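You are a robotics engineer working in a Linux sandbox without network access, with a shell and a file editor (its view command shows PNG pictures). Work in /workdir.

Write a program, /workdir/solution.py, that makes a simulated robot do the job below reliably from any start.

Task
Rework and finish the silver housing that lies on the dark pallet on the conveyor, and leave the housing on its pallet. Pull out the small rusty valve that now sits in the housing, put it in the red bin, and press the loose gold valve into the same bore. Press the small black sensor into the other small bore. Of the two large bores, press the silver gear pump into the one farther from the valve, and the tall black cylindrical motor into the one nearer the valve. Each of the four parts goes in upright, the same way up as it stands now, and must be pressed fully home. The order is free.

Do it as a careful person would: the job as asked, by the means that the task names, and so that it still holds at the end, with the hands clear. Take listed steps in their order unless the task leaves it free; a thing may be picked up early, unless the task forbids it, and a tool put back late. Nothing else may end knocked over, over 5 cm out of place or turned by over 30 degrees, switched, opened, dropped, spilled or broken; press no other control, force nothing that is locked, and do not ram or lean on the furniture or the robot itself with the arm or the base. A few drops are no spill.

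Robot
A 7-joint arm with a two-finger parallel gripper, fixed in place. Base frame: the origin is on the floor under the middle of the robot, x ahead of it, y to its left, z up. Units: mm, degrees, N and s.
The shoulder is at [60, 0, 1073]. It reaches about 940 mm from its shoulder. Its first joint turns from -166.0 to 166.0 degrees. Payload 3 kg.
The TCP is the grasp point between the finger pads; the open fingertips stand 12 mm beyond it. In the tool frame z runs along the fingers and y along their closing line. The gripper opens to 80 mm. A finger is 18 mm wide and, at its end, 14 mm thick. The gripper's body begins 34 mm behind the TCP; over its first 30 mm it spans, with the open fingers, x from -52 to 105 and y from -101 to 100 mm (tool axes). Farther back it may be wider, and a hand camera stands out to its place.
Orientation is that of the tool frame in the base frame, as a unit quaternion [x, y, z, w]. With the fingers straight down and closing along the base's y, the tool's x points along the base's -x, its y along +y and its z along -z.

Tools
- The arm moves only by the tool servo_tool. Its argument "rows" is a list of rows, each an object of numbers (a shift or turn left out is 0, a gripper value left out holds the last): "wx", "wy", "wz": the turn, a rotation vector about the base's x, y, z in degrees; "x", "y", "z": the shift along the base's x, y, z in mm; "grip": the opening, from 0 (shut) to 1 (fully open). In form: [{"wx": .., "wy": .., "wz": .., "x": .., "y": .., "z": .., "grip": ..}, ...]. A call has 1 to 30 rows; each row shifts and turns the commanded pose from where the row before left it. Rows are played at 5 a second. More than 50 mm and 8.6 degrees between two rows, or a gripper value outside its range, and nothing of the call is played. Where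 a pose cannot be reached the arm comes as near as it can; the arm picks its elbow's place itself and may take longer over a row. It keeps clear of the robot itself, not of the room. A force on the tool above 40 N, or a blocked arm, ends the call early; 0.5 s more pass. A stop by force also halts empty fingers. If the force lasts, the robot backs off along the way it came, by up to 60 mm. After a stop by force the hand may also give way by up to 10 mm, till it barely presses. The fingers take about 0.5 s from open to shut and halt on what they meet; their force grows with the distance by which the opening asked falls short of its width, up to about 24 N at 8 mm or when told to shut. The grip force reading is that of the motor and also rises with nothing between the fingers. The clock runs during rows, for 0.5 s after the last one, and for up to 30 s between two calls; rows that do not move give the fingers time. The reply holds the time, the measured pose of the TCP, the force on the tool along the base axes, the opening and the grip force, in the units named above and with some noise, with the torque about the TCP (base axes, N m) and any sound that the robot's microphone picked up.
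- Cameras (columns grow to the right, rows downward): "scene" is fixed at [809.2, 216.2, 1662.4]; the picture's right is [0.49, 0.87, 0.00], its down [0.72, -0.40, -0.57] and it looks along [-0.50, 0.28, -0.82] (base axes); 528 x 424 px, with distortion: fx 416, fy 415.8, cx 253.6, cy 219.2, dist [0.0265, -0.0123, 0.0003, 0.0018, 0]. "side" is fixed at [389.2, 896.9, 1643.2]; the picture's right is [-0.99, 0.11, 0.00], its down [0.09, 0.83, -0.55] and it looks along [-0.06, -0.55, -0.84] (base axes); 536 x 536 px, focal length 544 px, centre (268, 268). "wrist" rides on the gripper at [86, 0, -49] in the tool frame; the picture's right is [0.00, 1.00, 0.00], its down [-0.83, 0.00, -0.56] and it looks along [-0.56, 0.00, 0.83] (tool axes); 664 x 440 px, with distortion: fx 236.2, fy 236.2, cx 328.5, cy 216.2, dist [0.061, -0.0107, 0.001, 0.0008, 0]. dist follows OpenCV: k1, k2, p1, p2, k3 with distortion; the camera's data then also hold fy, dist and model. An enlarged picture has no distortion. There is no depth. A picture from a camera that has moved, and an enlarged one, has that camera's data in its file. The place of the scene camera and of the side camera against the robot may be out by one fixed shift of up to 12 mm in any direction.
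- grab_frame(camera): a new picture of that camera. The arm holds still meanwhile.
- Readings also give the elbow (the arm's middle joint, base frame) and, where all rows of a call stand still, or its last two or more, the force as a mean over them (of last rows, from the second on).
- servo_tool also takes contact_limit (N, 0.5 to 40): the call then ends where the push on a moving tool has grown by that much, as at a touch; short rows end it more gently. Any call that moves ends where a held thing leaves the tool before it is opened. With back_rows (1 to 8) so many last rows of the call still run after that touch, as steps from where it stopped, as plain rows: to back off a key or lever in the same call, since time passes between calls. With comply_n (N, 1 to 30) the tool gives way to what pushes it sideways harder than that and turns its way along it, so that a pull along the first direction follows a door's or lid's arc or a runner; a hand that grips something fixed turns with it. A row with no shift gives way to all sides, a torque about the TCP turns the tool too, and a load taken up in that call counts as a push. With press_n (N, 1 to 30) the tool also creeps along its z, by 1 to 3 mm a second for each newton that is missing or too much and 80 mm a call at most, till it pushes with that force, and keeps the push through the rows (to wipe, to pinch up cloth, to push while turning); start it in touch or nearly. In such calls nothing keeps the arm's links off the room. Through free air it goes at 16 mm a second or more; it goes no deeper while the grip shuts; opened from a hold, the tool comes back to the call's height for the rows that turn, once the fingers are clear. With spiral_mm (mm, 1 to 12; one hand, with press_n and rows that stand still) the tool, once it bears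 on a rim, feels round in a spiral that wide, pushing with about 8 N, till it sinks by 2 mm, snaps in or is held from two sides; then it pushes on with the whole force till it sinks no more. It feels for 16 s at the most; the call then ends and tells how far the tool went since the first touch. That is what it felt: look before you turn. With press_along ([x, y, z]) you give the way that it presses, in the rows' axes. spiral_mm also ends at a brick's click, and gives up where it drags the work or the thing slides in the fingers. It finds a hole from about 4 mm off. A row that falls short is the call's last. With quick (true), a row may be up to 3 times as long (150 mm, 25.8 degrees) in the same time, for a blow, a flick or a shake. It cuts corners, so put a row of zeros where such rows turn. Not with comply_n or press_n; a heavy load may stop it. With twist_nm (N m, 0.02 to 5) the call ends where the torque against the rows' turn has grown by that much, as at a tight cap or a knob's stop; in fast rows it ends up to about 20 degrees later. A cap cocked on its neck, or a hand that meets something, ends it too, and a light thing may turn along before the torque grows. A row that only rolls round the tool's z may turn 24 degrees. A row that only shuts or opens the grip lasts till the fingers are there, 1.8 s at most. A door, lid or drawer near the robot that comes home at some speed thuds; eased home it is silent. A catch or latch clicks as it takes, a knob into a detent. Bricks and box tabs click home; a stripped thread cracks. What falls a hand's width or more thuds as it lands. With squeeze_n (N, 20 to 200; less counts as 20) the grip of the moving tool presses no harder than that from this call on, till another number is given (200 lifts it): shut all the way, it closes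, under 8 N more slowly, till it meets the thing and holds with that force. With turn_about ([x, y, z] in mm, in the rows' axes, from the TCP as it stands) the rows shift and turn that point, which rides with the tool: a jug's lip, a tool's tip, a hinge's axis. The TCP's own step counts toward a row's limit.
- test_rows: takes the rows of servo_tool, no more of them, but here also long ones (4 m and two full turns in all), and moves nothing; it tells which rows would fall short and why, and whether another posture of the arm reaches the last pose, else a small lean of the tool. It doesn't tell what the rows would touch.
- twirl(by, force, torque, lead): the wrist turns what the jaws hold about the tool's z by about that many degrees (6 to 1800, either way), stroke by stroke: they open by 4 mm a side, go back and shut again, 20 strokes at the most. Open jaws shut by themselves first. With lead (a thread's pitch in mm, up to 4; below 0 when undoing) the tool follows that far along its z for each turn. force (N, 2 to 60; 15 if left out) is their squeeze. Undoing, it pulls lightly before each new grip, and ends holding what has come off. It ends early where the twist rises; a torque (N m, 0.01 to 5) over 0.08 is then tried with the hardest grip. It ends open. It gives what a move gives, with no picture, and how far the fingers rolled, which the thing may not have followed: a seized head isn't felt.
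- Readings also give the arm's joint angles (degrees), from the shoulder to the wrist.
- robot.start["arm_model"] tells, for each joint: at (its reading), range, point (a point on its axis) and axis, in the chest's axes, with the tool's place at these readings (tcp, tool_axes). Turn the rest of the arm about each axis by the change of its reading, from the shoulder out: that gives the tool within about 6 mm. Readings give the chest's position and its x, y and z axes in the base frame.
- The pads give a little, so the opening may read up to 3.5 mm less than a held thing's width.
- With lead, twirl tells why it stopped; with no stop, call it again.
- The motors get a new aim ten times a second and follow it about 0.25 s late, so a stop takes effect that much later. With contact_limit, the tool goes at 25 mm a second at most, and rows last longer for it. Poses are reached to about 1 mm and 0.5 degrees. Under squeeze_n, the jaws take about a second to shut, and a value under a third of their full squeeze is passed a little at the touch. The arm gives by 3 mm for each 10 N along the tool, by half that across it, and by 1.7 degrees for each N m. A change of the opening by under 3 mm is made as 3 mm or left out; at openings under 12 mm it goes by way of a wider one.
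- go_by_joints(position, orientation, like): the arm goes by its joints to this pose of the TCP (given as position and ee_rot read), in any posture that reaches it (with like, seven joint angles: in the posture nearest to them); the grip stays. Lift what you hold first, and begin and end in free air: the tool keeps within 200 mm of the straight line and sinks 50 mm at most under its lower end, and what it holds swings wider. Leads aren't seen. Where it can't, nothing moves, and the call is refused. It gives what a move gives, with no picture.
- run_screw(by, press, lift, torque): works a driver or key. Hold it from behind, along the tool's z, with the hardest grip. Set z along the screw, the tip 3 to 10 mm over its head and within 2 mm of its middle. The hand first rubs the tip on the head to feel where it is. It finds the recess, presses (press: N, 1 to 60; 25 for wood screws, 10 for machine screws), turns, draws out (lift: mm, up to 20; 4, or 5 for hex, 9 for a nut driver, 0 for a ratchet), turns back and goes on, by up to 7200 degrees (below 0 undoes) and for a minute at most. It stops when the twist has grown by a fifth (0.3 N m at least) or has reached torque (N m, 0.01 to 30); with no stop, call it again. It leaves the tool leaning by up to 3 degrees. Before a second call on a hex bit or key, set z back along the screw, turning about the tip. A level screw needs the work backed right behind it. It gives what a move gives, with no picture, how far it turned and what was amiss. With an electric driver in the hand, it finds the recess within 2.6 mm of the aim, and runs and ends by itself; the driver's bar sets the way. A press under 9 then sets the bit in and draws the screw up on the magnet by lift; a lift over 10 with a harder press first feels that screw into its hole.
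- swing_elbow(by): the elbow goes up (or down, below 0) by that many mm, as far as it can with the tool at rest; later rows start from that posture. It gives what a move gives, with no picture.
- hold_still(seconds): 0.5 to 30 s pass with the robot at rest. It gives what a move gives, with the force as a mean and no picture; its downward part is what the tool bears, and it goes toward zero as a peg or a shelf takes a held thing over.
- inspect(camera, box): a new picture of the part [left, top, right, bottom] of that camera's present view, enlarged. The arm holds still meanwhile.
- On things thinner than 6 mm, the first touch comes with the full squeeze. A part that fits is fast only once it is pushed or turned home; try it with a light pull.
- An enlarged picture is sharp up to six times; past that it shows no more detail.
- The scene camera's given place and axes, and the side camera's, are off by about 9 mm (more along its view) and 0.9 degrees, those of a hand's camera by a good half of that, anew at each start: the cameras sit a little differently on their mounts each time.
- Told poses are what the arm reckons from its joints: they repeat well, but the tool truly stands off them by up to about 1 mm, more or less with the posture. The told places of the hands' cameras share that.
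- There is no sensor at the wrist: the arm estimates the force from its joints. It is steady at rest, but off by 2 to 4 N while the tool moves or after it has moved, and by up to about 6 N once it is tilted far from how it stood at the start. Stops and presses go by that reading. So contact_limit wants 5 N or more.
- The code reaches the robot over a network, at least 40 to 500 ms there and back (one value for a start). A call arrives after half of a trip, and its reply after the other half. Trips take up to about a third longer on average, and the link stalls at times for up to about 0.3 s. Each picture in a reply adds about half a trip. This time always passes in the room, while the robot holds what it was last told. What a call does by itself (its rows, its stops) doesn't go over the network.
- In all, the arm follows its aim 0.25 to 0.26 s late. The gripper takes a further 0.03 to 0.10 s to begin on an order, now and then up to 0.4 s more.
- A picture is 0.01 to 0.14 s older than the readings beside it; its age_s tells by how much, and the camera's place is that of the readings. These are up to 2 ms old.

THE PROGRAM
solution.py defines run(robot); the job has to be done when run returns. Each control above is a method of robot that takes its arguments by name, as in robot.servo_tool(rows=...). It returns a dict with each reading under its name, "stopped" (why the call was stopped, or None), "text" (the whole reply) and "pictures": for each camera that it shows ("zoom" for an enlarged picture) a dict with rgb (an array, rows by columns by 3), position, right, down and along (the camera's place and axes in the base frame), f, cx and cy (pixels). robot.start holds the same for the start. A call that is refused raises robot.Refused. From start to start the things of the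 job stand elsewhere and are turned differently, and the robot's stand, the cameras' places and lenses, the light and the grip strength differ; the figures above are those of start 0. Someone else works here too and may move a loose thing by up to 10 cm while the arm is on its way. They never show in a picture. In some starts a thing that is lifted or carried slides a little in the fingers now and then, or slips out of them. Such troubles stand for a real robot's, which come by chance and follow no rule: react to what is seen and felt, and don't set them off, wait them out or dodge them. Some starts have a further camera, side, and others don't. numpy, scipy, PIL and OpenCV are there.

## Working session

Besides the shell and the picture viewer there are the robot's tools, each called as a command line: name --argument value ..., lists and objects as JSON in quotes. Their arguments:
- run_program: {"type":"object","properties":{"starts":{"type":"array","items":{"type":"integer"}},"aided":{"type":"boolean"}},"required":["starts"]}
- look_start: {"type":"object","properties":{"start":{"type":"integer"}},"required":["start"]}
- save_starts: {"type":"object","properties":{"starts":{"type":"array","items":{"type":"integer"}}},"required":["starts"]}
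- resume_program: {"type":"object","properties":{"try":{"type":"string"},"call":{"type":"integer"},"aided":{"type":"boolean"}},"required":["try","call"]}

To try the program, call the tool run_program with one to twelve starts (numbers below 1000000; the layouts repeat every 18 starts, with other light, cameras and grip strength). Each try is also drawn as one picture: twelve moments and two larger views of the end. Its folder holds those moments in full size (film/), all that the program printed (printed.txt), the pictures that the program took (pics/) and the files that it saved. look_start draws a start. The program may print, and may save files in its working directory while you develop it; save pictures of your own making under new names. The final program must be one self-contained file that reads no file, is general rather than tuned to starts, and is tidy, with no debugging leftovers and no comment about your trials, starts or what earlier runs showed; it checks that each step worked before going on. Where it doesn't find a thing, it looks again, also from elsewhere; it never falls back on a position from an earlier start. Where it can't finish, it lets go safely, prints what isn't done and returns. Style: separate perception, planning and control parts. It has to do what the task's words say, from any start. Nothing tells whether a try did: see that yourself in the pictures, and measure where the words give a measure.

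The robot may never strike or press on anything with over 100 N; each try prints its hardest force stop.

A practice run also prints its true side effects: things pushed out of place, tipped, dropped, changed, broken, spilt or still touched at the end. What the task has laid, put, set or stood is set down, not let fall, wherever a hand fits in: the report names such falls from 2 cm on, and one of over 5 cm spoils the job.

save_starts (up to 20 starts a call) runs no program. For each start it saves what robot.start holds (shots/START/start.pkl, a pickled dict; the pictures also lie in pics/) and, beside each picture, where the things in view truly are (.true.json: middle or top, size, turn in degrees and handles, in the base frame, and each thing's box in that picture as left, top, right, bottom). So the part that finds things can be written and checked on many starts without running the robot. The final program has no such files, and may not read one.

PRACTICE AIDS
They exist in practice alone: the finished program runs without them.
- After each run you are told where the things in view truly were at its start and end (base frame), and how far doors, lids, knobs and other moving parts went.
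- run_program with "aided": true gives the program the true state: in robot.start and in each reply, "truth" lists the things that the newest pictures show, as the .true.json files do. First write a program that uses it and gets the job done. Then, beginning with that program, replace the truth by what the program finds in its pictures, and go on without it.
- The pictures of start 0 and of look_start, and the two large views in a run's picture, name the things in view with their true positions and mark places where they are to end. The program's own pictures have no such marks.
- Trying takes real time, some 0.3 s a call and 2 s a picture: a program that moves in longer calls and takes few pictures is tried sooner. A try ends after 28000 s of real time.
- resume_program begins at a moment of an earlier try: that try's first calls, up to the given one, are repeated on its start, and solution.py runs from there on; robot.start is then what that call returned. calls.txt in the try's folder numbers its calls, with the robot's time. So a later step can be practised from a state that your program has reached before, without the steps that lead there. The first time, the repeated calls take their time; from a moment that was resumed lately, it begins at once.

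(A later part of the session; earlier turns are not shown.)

run_program --starts '[100,101,102,103,104,105,106,107,108,109,110,111]' --aided true

```text
start 100: the program ran to its end; ended at 1163 s after 576 calls; force stops 0; side effects: none; picture: runs/020_start100/film.png
truly, at the start (base frame, mm): rusty valve with a torn seal middle [307.0, 508.0, 919.0], turned -45.0 degrees; red reject bin middle [459.0, 391.0, 849.0], turned 64.0 degrees; non-return valve middle [414.0, 583.0, 897.0], turned -45.0 degrees; valve bore of housing four four one six top [307.0, 508.0, 898.0], turned -45.0 degrees; clutch sensor middle [267.0, 441.0, 902.0], turned 115.0 degrees; sensor bore of housing four four one six top [264.0, 547.0, 898.0], turned -45.0 degrees; gear pump middle [166.0, 562.0, 917.0], turned -45.0 degrees; pump bore of housing four four one six top [262.0, 608.0, 898.0], turned -45.0 degrees; pump motor middle [302.0, 698.0, 939.0], turned -45.0 degrees; motor bore of housing four four one six top [327.0, 561.0, 898.0], turned -45.0 degrees
truly, at the end (base frame, mm): rusty valve with a torn seal middle [490.0, 375.0, 835.0], turned -59.0 degrees; red reject bin middle [459.0, 391.0, 849.0], turned 64.0 degrees; non-return valve middle [308.0, 508.0, 919.0], turned -46.0 degrees; valve bore of housing four four one six top [307.0, 508.0, 898.0], turned -45.0 degrees; clutch sensor middle [266.0, 548.0, 924.0], turned 115.0 degrees; sensor bore of housing four four one six top [265.0, 547.0, 898.0], turned -45.0 degrees; gear pump middle [263.0, 609.0, 939.0], turned -30.0 degrees; pump bore of housing four four one six top [262.0, 608.0, 898.0], turned -45.0 degrees; pump motor middle [330.0, 562.0, 961.0], turned -45.0 degrees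; motor bore of housing four four one six top [327.0, 561.0, 898.0], turned -45.0 degrees; hanging air screwdriver four middle [604.0, 443.0, 1352.0], slid to -0.0 (shut 0.0, open 200.0); valve-fitted housing middle [290.0, 573.0, 901.0], turned -45.0 degrees; workpiece pallet middle [290.0, 573.0, 874.0], turned -45.0 degrees; parts crate middle [850.0, 497.0, 1127.0], turned -45.0 degrees
truly, parts that move: hanging air screwdriver four slides from 0 (shut) to 200 (open) mm: -0 at the start, -0 to -0 on the way, -0 at the end; greasing station start button slides from 0 (shut) to 4 (open) mm: -0 at the start, -0 to -0 on the way, -0 at the end
Setback: a move was stopped: stopped in row 5: the held thing left the tool; the commanded pose is now the measured one
Setback: a move was stopped: stopped in row 6: the held thing left the tool; the commanded pose is now the measured one
Setback: a move was stopped: stopped in row 6: the held thing left the tool; the commanded pose is now the measured one
Setback: a move was stopped: stopped in row 3: the held thing left the tool; the commanded pose is now the measured one
The housing is finished.

start 101: the program ran to its end; ended at 419 s after 288 calls; force stops 0; side effects: none; picture: runs/020_start101/film.png
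truly, at the start (base frame, mm): rusty valve with a torn seal middle [448.0, 508.0, 919.0], turned -45.0 degrees; red reject bin middle [629.0, 375.0, 849.0], turned -45.0 degrees; non-return valve middle [555.0, 584.0, 897.0], turned -45.0 degrees; valve bore of housing four four one six top [448.0, 508.0, 898.0], turned -45.0 degrees; clutch sensor middle [383.0, 485.0, 902.0], turned -161.0 degrees; sensor bore of housing four four one six top [406.0, 547.0, 898.0], turned -45.0 degrees; gear pump middle [307.0, 562.0, 917.0], turned -45.0 degrees; pump bore of housing four four one six top [403.0, 608.0, 898.0], turned -45.0 degrees; pump motor middle [443.0, 698.0, 939.0], turned -45.0 degrees; motor bore of housing four four one six top [469.0, 561.0, 898.0], turned -45.0 degrees; valve-fitted housing middle [431.0, 573.0, 901.0], turned -45.0 degrees; workpiece pallet middle [431.0, 573.0, 874.0], turned -45.0 degrees
truly, at the end (base frame, mm): rusty valve with a torn seal middle [604.0, 349.0, 835.0], turned -45.0 degrees; red reject bin middle [629.0, 375.0, 849.0], turned -45.0 degrees; non-return valve middle [449.0, 508.0, 919.0], turned -45.0 degrees; valve bore of housing four four one six top [448.0, 508.0, 898.0], turned -45.0 degrees; clutch sensor middle [407.0, 549.0, 924.0], turned -161.0 degrees; sensor bore of housing four four one six top [406.0, 548.0, 898.0], turned -45.0 degrees; gear pump middle [402.0, 610.0, 939.0], turned -30.0 degrees; pump bore of housing four four one six top [403.0, 608.0, 898.0], turned -45.0 degrees; pump motor middle [469.0, 562.0, 961.0], turned -45.0 degrees; motor bore of housing four four one six top [469.0, 561.0, 898.0], turned -45.0 degrees; hanging air screwdriver four middle [745.0, 443.0, 1352.0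], slid to -0.0 (shut 0.0, open 200.0); valve-fitted housing middle [431.0, 573.0, 901.0], turned -45.0 degrees; workpiece pallet middle [431.0, 573.0, 874.0], turned -45.0 degrees; raw casting middle [950.0, 456.0, 1018.0], turned -45.0 degrees; parts crate middle [991.0, 497.0, 1127.0], turned -45.0 degrees
truly, parts that move: hanging air screwdriver four slides from 0 (shut) to 200 (open) mm: -0 at the start, -0 to -0 on the way, -0 at the end
The housing is finished.

start 102: the program ran to its end; ended at 555 s after 301 calls; force stops 0; side effects: none; picture: runs/020_start102/film.png
truly, at the start (base frame, mm): rusty valve with a torn seal middle [378.0, 508.0, 919.0], turned -45.0 degrees; red reject bin middle [603.0, 322.0, 849.0], turned -37.0 degrees; non-return valve middle [484.0, 583.0, 897.0], turned -45.0 degrees; valve bore of housing four four one six top [378.0, 508.0, 898.0], turned -45.0 degrees; clutch sensor middle [431.0, 638.0, 902.0], turned 165.0 degrees; sensor bore of housing four four one six top [335.0, 547.0, 898.0], turned -45.0 degrees; gear pump middle [237.0, 562.0, 917.0], turned -45.0 degrees; pump bore of housing four four one six top [332.0, 608.0, 898.0], turned -45.0 degrees; pump motor middle [373.0, 698.0, 939.0], turned -45.0 degrees; motor bore of housing four four one six top [398.0, 561.0, 898.0], turned -45.0 degrees; hanging air screwdriver four middle [675.0, 443.0, 1352.0], slid to -0.0 (shut 0.0, open 200.0)
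truly, at the end (base frame, mm): rusty valve with a torn seal middle [570.0, 301.0, 835.0], turned -45.0 degrees; red reject bin middle [603.0, 322.0, 849.0], turned -37.0 degrees; non-return valve middle [378.0, 509.0, 919.0], turned -45.0 degrees; valve bore of housing four four one six top [378.0, 508.0, 898.0], turned -45.0 degrees; clutch sensor middle [336.0, 548.0, 924.0], turned 166.0 degrees; sensor bore of housing four four one six top [335.0, 547.0, 898.0], turned -45.0 degrees; gear pump middle [332.0, 608.0, 939.0], turned -30.0 degrees; pump bore of housing four four one six top [332.0, 608.0, 898.0], turned -45.0 degrees; pump motor middle [400.0, 562.0, 961.0], turned -45.0 degrees; motor bore of housing four four one six top [398.0, 561.0, 898.0], turned -45.0 degrees; hanging air screwdriver four middle [675.0, 443.0, 1352.0], slid to -0.0 (shut 0.0, open 200.0); parts crate middle [921.0, 497.0, 1127.0], turned -45.0 degrees; valve-fitted housing middle [361.0, 573.0, 901.0], turned -45.0 degrees; workpiece pallet middle [361.0, 573.0, 874.0], turned -45.0 degrees
truly, parts that move: hanging air screwdriver four slides from 0 (shut) to 200 (open) mm: -0 at the start, -0 to -0 on the way, -0 at the end
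The housing is finished.

start 103: the program ran to its end; ended at 431 s after 301 calls; force stops 0; side effects: none; picture: runs/020_start103/film.png
truly, at the start (base frame, mm): rusty valve with a torn seal middle [377.0, 579.0, 919.0], turned -45.0 degrees; red reject bin middle [590.0, 413.0, 849.0], turned 16.0 degrees; non-return valve middle [484.0, 654.0, 897.0], turned -45.0 degrees; valve bore of housing four four one six top [377.0, 579.0, 898.0], turned -45.0 degrees; clutch sensor middle [437.0, 724.0, 902.0], turned -47.0 degrees; sensor bore of housing four four one six top [335.0, 618.0, 898.0], turned -45.0 degrees; gear pump middle [237.0, 633.0, 917.0], turned -45.0 degrees; pump bore of housing four four one six top [332.0, 679.0, 898.0], turned -45.0 degrees; pump motor middle [372.0, 769.0, 939.0], turned -45.0 degrees; motor bore of housing four four one six top [398.0, 632.0, 898.0], turned -45.0 degrees
truly, at the end (base frame, mm): rusty valve with a torn seal middle [599.0, 380.0, 835.0], turned -45.0 degrees; red reject bin middle [590.0, 413.0, 849.0], turned 16.0 degrees; non-return valve middle [378.0, 580.0, 919.0], turned -45.0 degrees; valve bore of housing four four one six top [377.0, 579.0, 898.0], turned -45.0 degrees; clutch sensor middle [335.0, 617.0, 924.0], turned -46.0 degrees; sensor bore of housing four four one six top [335.0, 618.0, 898.0], turned -45.0 degrees; gear pump middle [333.0, 679.0, 939.0], turned -30.0 degrees; pump bore of housing four four one six top [332.0, 679.0, 898.0], turned -45.0 degrees; pump motor middle [400.0, 634.0, 961.0], turned -45.0 degrees; motor bore of housing four four one six top [398.0, 632.0, 898.0], turned -45.0 degrees; hanging air screwdriver four middle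 [674.0, 514.0, 1352.0], slid to -0.0 (shut 0.0, open 200.0); raw casting middle [879.0, 526.0, 1018.0], turned -45.0 degrees; valve-fitted housing middle [360.0, 644.0, 901.0], turned -45.0 degrees; workpiece pallet middle [360.0, 644.0, 874.0], turned -45.0 degrees; parts crate middle [921.0, 568.0, 1127.0], turned -45.0 degrees; raw casting middle [948.0, 595.0, 1070.0], turned -45.0 degrees
truly, parts that move: hanging air screwdriver four slides from 0 (shut) to 200 (open) mm: -0 at the start, -0 to -0 on the way, -0 at the end
The housing is finished.

start 104: the program ran to its end; ended at 421 s after 301 calls; force stops 0; side effects: none; picture: runs/020_start104/film.png
truly, at the start (base frame, mm): rusty valve with a torn seal middle [342.0, 543.0, 919.0], turned -45.0 degrees; red reject bin middle [585.0, 314.0, 849.0], turned -129.0 degrees; non-return valve middle [449.0, 619.0, 897.0], turned -45.0 degrees; valve bore of housing four four one six top [342.0, 543.0, 898.0], turned -45.0 degrees; clutch sensor middle [418.0, 647.0, 902.0], turned -31.0 degrees; sensor bore of housing four four one six top [300.0, 583.0, 898.0], turned -45.0 degrees; gear pump middle [201.0, 598.0, 917.0], turned -45.0 degrees; pump bore of housing four four one six top [297.0, 644.0, 898.0], turned -45.0 degrees; pump motor middle [337.0, 733.0, 939.0], turned -45.0 degrees; motor bore of housing four four one six top [363.0, 596.0, 898.0], turned -45.0 degrees; hanging air screwdriver four middle [639.0, 478.0, 1352.0], slid to -0.0 (shut 0.0, open 200.0); valve-fitted housing middle [325.0, 608.0, 901.0], turned -45.0 degrees; workpiece pallet middle [325.0, 608.0, 874.0], turned -45.0 degrees
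truly, at the end (base frame, mm): rusty valve with a torn seal middle [558.0, 337.0, 835.0], turned -15.0 degrees; red reject bin middle [585.0, 314.0, 849.0], turned -129.0 degrees; non-return valve middle [342.0, 543.0, 919.0], turned -43.0 degrees; valve bore of housing four four one six top [342.0, 543.0, 898.0], turned -45.0 degrees; clutch sensor middle [299.0, 583.0, 924.0], turned -32.0 degrees; sensor bore of housing four four one six top [300.0, 583.0, 898.0], turned -45.0 degrees; gear pump middle [296.0, 645.0, 939.0], turned -30.0 degrees; pump bore of housing four four one six top [297.0, 644.0, 898.0], turned -45.0 degrees; pump motor middle [365.0, 597.0, 961.0], turned -45.0 degrees; motor bore of housing four four one six top [363.0, 596.0, 898.0], turned -45.0 degrees; hanging air screwdriver four middle [639.0, 478.0, 1352.0], slid to -0.0 (shut 0.0, open 200.0); raw casting middle [844.0, 491.0, 1018.0], turned -45.0 degrees; parts crate middle [885.0, 532.0, 1127.0], turned -45.0 degrees; raw casting middle [913.0, 560.0, 1070.0], turned -45.0 degrees; valve-fitted housing middle [325.0, 608.0, 901.0], turned -45.0 degrees
truly, parts that move: hanging air screwdriver four slides from 0 (shut) to 200 (open) mm: -0 at the start, -0 to -0 on the way, -0 at the end
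The housing is finished.

start 105: the program ran to its end; ended at 444 s after 293 calls; force stops 0; side effects: none; picture: runs/020_start105/film.png
truly, at the start (base frame, mm): rusty valve with a torn seal middle [377.0, 579.0, 919.0], turned -45.0 degrees; red reject bin middle [524.0, 477.0, 849.0], turned -158.0 degrees; non-return valve middle [484.0, 654.0, 897.0], turned -45.0 degrees; valve bore of housing four four one six top [377.0, 579.0, 898.0], turned -45.0 degrees; clutch sensor middle [328.0, 511.0, 902.0], turned 128.0 degrees; sensor bore of housing four four one six top [335.0, 618.0, 898.0], turned -45.0 degrees; gear pump middle [237.0, 633.0, 917.0], turned -45.0 degrees; pump bore of housing four four one six top [332.0, 679.0, 898.0], turned -45.0 degrees; pump motor middle [372.0, 769.0, 939.0], turned -45.0 degrees; motor bore of housing four four one six top [398.0, 632.0, 898.0], turned -45.0 degrees; valve-fitted housing middle [360.0, 644.0, 901.0], turned -45.0 degrees; workpiece pallet middle [360.0, 644.0, 874.0], turned -45.0 degrees
truly, at the end (base frame, mm): rusty valve with a torn seal middle [498.0, 504.0, 835.0], turned -45.0 degrees; red reject bin middle [524.0, 477.0, 849.0], turned -158.0 degrees; non-return valve middle [378.0, 579.0, 919.0], turned -45.0 degrees; valve bore of housing four four one six top [377.0, 579.0, 898.0], turned -45.0 degrees; clutch sensor middle [335.0, 618.0, 924.0], turned 127.0 degrees; sensor bore of housing four four one six top [335.0, 618.0, 898.0], turned -45.0 degrees; gear pump middle [333.0, 678.0, 939.0], turned -30.0 degrees; pump bore of housing four four one six top [332.0, 679.0, 898.0], turned -45.0 degrees; pump motor middle [400.0, 634.0, 961.0],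 turned -46.0 degrees; motor bore of housing four four one six top [398.0, 632.0, 898.0], turned -45.0 degrees; hanging air screwdriver four middle [674.0, 514.0, 1352.0], slid to -0.0 (shut 0.0, open 200.0); valve-fitted housing middle [360.0, 644.0, 901.0], turned -45.0 degrees; workpiece pallet middle [360.0, 644.0, 874.0], turned -45.0 degrees; parts crate middle [921.0, 568.0, 1127.0], turned -45.0 degrees
truly, parts that move: hanging air screwdriver four slides from 0 (shut) to 200 (open) mm: -0 at the start, -0 to -0 on the way, -0 at the end
The housing is finished.

start 106: the program ran to its end; ended at 523 s after 300 calls; force stops 0; side effects: none; picture: runs/020_start106/film.png
truly, at the start (base frame, mm): rusty valve with a torn seal middle [342.0, 402.0, 919.0], turned -45.0 degrees; red reject bin middle [650.0, 173.0, 849.0], turned -143.0 degrees; non-return valve middle [449.0, 477.0, 897.0], turned -45.0 degrees; valve bore of housing four four one six top [342.0, 402.0, 898.0], turned -45.0 degrees; clutch sensor middle [402.0, 541.0, 902.0], turned 165.0 degrees; sensor bore of housing four four one six top [300.0, 441.0, 898.0], turned -45.0 degrees; gear pump middle [202.0, 456.0, 917.0], turned -45.0 degrees; pump bore of housing four four one six top [297.0, 502.0, 898.0], turned -45.0 degrees; pump motor middle [337.0, 592.0, 939.0], turned -45.0 degrees; motor bore of housing four four one six top [363.0, 455.0, 898.0], turned -45.0 degrees; valve-fitted housing middle [325.0, 467.0, 901.0], turned -45.0 degrees; hanging air screwdriver three middle [66.0, 909.0, 1352.0], slid to -0.0 (shut 0.0, open 200.0)
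truly, at the end (base frame, mm): rusty valve with a torn seal middle [641.0, 210.0, 835.0], turned -30.0 degrees; red reject bin middle [650.0, 173.0, 849.0], turned -143.0 degrees; non-return valve middle [342.0, 402.0, 919.0], turned -45.0 degrees; valve bore of housing four four one six top [342.0, 402.0, 898.0], turned -45.0 degrees; clutch sensor middle [300.0, 441.0, 924.0], turned 165.0 degrees; sensor bore of housing four four one six top [300.0, 441.0, 898.0], turned -45.0 degrees; gear pump middle [298.0, 502.0, 939.0], turned -30.0 degrees; pump bore of housing four four one six top [297.0, 502.0, 898.0], turned -45.0 degrees; pump motor middle [364.0, 456.0, 961.0], turned -45.0 degrees; motor bore of housing four four one six top [363.0, 455.0, 898.0], turned -45.0 degrees; hanging air screwdriver four middle [639.0, 337.0, 1352.0], slid to -0.0 (shut 0.0, open 200.0); raw casting middle [844.0, 349.0, 1018.0], turned -45.0 degrees; parts crate middle [886.0, 391.0, 1127.0], turned -45.0 degrees; raw casting middle [913.0, 418.0, 1070.0], turned -45.0 degrees
truly, parts that move: hanging air screwdriver three slides from 0 (shut) to 200 (open) mm: -0 at the start, -0 to -0 on the way, -0 at the end; hanging air screwdriver four slides from 0 (shut) to 200 (open) mm: -0 at the start, -0 to -0 on the way, -0 at the end
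The housing is finished.

start 107: the program ran to its end; ended at 412 s after 298 calls; force stops 0; side effects: none; picture: runs/020_start107/film.png
truly, at the start (base frame, mm): rusty valve with a torn seal middle [448.0, 508.0, 919.0], turned -45.0 degrees; red reject bin middle [622.0, 398.0, 849.0], turned -119.0 degrees; non-return valve middle [555.0, 584.0, 897.0], turned -45.0 degrees; valve bore of housing four four one six top [448.0, 508.0, 898.0], turned -45.0 degrees; clutch sensor middle [488.0, 649.0, 902.0], turned -59.0 degrees; sensor bore of housing four four one six top [406.0, 547.0, 898.0], turned -45.0 degrees; gear pump middle [307.0, 562.0, 917.0], turned -45.0 degrees; pump bore of housing four four one six top [403.0, 608.0, 898.0], turned -45.0 degrees; pump motor middle [443.0, 698.0, 939.0], turned -45.0 degrees; motor bore of housing four four one six top [469.0, 561.0, 898.0], turned -45.0 degrees; valve-fitted housing middle [431.0, 573.0, 901.0], turned -45.0 degrees
truly, at the end (base frame, mm): rusty valve with a torn seal middle [591.0, 414.0, 835.0], turned -60.0 degrees; red reject bin middle [622.0, 398.0, 849.0], turned -119.0 degrees; non-return valve middle [448.0, 507.0, 919.0], turned -46.0 degrees; valve bore of housing four four one six top [448.0, 508.0, 898.0], turned -45.0 degrees; clutch sensor middle [405.0, 549.0, 924.0], turned -58.0 degrees; sensor bore of housing four four one six top [406.0, 548.0, 898.0], turned -45.0 degrees; gear pump middle [403.0, 608.0, 939.0], turned -31.0 degrees; pump bore of housing four four one six top [403.0, 608.0, 898.0], turned -45.0 degrees; pump motor middle [471.0, 563.0, 961.0], turned -44.0 degrees; motor bore of housing four four one six top [469.0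, 561.0, 898.0], turned -45.0 degrees; hanging air screwdriver four middle [745.0, 443.0, 1352.0], slid to -0.0 (shut 0.0, open 200.0); valve-fitted housing middle [431.0, 573.0, 901.0], turned -45.0 degrees; workpiece pallet middle [431.0, 573.0, 874.0], turned -45.0 degrees; parts crate middle [991.0, 497.0, 1127.0], turned -45.0 degrees
truly, parts that move: hanging air screwdriver four slides from 0 (shut) to 200 (open) mm: -0 at the start, -0 to -0 on the way, -0 at the end
The housing is finished.

start 108: the program ran to its end; ended at 416 s after 301 calls; force stops 0; side effects: none; picture: runs/020_start108/film.png
truly, at the start (base frame, mm): rusty valve with a torn seal middle [377.0, 508.0, 919.0], turned -45.0 degrees; red reject bin middle [580.0, 379.0, 849.0], turned -148.0 degrees; non-return valve middle [484.0, 584.0, 897.0], turned -45.0 degrees; valve bore of housing four four one six top [377.0, 508.0, 898.0], turned -45.0 degrees; clutch sensor middle [418.0, 642.0, 902.0], turned 67.0 degrees; sensor bore of housing four four one six top [335.0, 547.0, 898.0], turned -45.0 degrees; gear pump middle [237.0, 562.0, 917.0], turned -45.0 degrees; pump bore of housing four four one six top [332.0, 608.0, 898.0], turned -45.0 degrees; pump motor middle [372.0, 698.0, 939.0], turned -45.0 degrees; motor bore of housing four four one six top [398.0, 561.0, 898.0], turned -45.0 degrees; valve-fitted housing middle [360.0, 573.0, 901.0], turned -45.0 degrees; workpiece pallet middle [360.0, 573.0, 874.0], turned -45.0 degrees; hanging air screwdriver four middle [674.0, 443.0, 1352.0], slid to -0.0 (shut 0.0, open 200.0)
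truly, at the end (base frame, mm): rusty valve with a torn seal middle [561.0, 409.0, 835.0], turned -30.0 degrees; red reject bin middle [580.0, 379.0, 849.0], turned -148.0 degrees; non-return valve middle [378.0, 508.0, 919.0], turned -45.0 degrees; valve bore of housing four four one six top [377.0, 508.0, 898.0], turned -45.0 degrees; clutch sensor middle [335.0, 548.0, 924.0], turned 67.0 degrees; sensor bore of housing four four one six top [335.0, 548.0, 898.0], turned -45.0 degrees; gear pump middle [332.0, 609.0, 939.0], turned -30.0 degrees; pump bore of housing four four one six top [332.0, 608.0, 898.0], turned -45.0 degrees; pump motor middle [400.0, 562.0, 961.0], turned -45.0 degrees; motor bore of housing four four one six top [398.0, 561.0, 898.0], turned -45.0 degrees; hanging air screwdriver four middle [674.0, 443.0, 1352.0], slid to -0.0 (shut 0.0, open 200.0); valve-fitted housing middle [360.0, 573.0, 901.0], turned -45.0 degrees; workpiece pallet middle [360.0, 573.0, 874.0], turned -45.0 degrees; parts crate middle [921.0, 497.0, 1127.0], turned -45.0 degrees
truly, parts that move: hanging air screwdriver four slides from 0 (shut) to 200 (open) mm: -0 at the start, -0 to -0 on the way, -0 at the end
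The housing is finished.

start 109: the program ran to its end; ended at 494 s after 292 calls; force stops 0; side effects: none; picture: runs/020_start109/film.png
truly, at the start (base frame, mm): rusty valve with a torn seal middle [377.0, 579.0, 919.0], turned -45.0 degrees; red reject bin middle [615.0, 388.0, 849.0], turned -133.0 degrees; non-return valve middle [484.0, 654.0, 897.0], turned -45.0 degrees; valve bore of housing four four one six top [377.0, 579.0, 898.0], turned -45.0 degrees; clutch sensor middle [292.0, 551.0, 902.0], turned 119.0 degrees; sensor bore of housing four four one six top [335.0, 618.0, 898.0], turned -45.0 degrees; gear pump middle [237.0, 633.0, 917.0], turned -45.0 degrees; pump bore of housing four four one six top [332.0, 679.0, 898.0], turned -45.0 degrees; pump motor middle [372.0, 769.0, 939.0], turned -45.0 degrees; motor bore of housing four four one six top [398.0, 632.0, 898.0], turned -45.0 degrees
truly, at the end (base frame, mm): rusty valve with a torn seal middle [591.0, 414.0, 835.0], turned -15.0 degrees; red reject bin middle [615.0, 388.0, 849.0], turned -133.0 degrees; non-return valve middle [378.0, 578.0, 919.0], turned -45.0 degrees; valve bore of housing four four one six top [377.0, 579.0, 898.0], turned -45.0 degrees; clutch sensor middle [336.0, 619.0, 924.0], turned 119.0 degrees; sensor bore of housing four four one six top [335.0, 618.0, 898.0], turned -45.0 degrees; gear pump middle [332.0, 678.0, 939.0], turned -30.0 degrees; pump bore of housing four four one six top [332.0, 679.0, 898.0], turned -45.0 degrees; pump motor middle [400.0, 634.0, 961.0], turned -45.0 degrees; motor bore of housing four four one six top [398.0, 632.0, 898.0], turned -45.0 degrees; hanging air screwdriver four middle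 [674.0, 514.0, 1352.0], slid to -0.0 (shut 0.0, open 200.0); raw casting middle [879.0, 526.0, 1018.0], turned -45.0 degrees; parts crate middle [921.0, 568.0, 1127.0], turned -45.0 degrees; valve-fitted housing middle [360.0, 644.0, 901.0], turned -45.0 degrees; workpiece pallet middle [360.0, 644.0, 874.0], turned -45.0 degrees
truly, parts that move: hanging air screwdriver four slides from 0 (shut) to 200 (open) mm: -0 at the start, -0 to -0 on the way, -0 at the end
The housing is finished.

start 110: the program ran to its end; ended at 512 s after 304 calls; force stops 0; side effects: none; picture: runs/020_start110/film.png
truly, at the start (base frame, mm): rusty valve with a torn seal middle [413.0, 473.0, 919.0], turned -45.0 degrees; red reject bin middle [682.0, 251.0, 849.0], turned 61.0 degrees; non-return valve middle [520.0, 548.0, 897.0], turned -45.0 degrees; valve bore of housing four four one six top [413.0, 473.0, 898.0], turned -45.0 degrees; clutch sensor middle [483.0, 608.0, 902.0], turned 169.0 degrees; sensor bore of housing four four one six top [370.0, 512.0, 898.0], turned -45.0 degrees; gear pump middle [272.0, 527.0, 917.0], turned -45.0 degrees; pump bore of housing four four one six top [367.0, 573.0, 898.0], turned -45.0 degrees; pump motor middle [408.0, 663.0, 939.0], turned -45.0 degrees; motor bore of housing four four one six top [433.0, 526.0, 898.0], turned -45.0 degrees; valve-fitted housing middle [396.0, 538.0, 901.0], turned -45.0 degrees; workpiece pallet middle [396.0, 538.0, 874.0], turned -45.0 degrees; hanging air screwdriver four middle [710.0, 408.0, 1352.0], slid to -0.0 (shut 0.0, open 200.0)
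truly, at the end (base frame, mm): rusty valve with a torn seal middle [714.0, 235.0, 835.0], turned -59.0 degrees; red reject bin middle [682.0, 251.0, 849.0], turned 61.0 degrees; non-return valve middle [414.0, 473.0, 919.0], turned -45.0 degrees; valve bore of housing four four one six top [413.0, 473.0, 898.0], turned -45.0 degrees; clutch sensor middle [371.0, 512.0, 924.0], turned 170.0 degrees; sensor bore of housing four four one six top [370.0, 512.0, 898.0], turned -45.0 degrees; gear pump middle [368.0, 574.0, 939.0], turned -30.0 degrees; pump bore of housing four four one six top [368.0, 573.0, 898.0], turned -45.0 degrees; pump motor middle [435.0, 527.0, 961.0], turned -45.0 degrees; motor bore of housing four four one six top [433.0, 526.0, 898.0], turned -45.0 degrees; hanging air screwdriver four middle [710.0, 408.0, 1352.0], slid to -0.0 (shut 0.0, open 200.0); raw casting middle [915.0, 420.0, 1018.0], turned -45.0 degrees; parts crate middle [956.0, 462.0, 1127.0], turned -45.0 degrees
truly, parts that move: hanging air screwdriver four slides from 0 (shut) to 200 (open) mm: -0 at the start, -0 to -0 on the way, -0 at the end
The housing is finished.

start 111: the program ran to its end; ended at 591 s after 379 calls; force stops 0; side effects: none; picture: runs/020_start111/film.png
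truly, at the start (base frame, mm): rusty valve with a torn seal middle [236.0, 508.0, 919.0], turned -45.0 degrees; red reject bin middle [459.0, 386.0, 849.0], turned 43.0 degrees; non-return valve middle [343.0, 583.0, 897.0], turned -45.0 degrees; valve bore of housing four four one six top [236.0, 508.0, 898.0], turned -45.0 degrees; clutch sensor middle [271.0, 656.0, 902.0], turned 125.0 degrees; sensor bore of housing four four one six top [194.0, 547.0, 898.0], turned -45.0 degrees; gear pump middle [95.0, 562.0, 917.0], turned -45.0 degrees; pump bore of housing four four one six top [191.0, 608.0, 898.0], turned -45.0 degrees; pump motor middle [231.0, 698.0, 939.0], turned -45.0 degrees; motor bore of housing four four one six top [256.0, 561.0, 898.0], turned -45.0 degrees; valve-fitted housing middle [219.0, 573.0, 901.0], turned -45.0 degrees; workpiece pallet middle [219.0, 573.0, 874.0], turned -45.0 degrees
truly, at the end (base frame, mm): rusty valve with a torn seal middle [483.0, 360.0, 835.0], turned -15.0 degrees; red reject bin middle [459.0, 386.0, 849.0], turned 43.0 degrees; non-return valve middle [237.0, 506.0, 919.0], turned -45.0 degrees; valve bore of housing four four one six top [236.0, 508.0, 898.0], turned -45.0 degrees; clutch sensor middle [194.0, 546.0, 924.0], turned 125.0 degrees; sensor bore of housing four four one six top [194.0, 547.0, 898.0], turned -45.0 degrees; gear pump middle [192.0, 608.0, 939.0], turned -30.0 degrees; pump bore of housing four four one six top [191.0, 608.0, 898.0], turned -45.0 degrees; pump motor middle [257.0, 562.0, 961.0], turned -45.0 degrees; motor bore of housing four four one six top [257.0, 561.0, 898.0], turned -45.0 degrees; hanging air screwdriver four middle [533.0, 443.0, 1352.0], slid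 to -0.0 (shut 0.0, open 200.0); valve-fitted housing middle [219.0, 573.0, 901.0], turned -45.0 degrees; workpiece pallet middle [219.0, 573.0, 874.0], turned -45.0 degrees; parts crate middle [779.0, 497.0, 1127.0], turned -45.0 degrees
truly, parts that move: hanging air screwdriver four slides from 0 (shut) to 200 (open) mm: -0 at the start, -0 to -0 on the way, -0 at the end
Setback: a move was stopped: stopped in row 3: the held thing left the tool; the commanded pose is now the measured one
The housing is finished.
```

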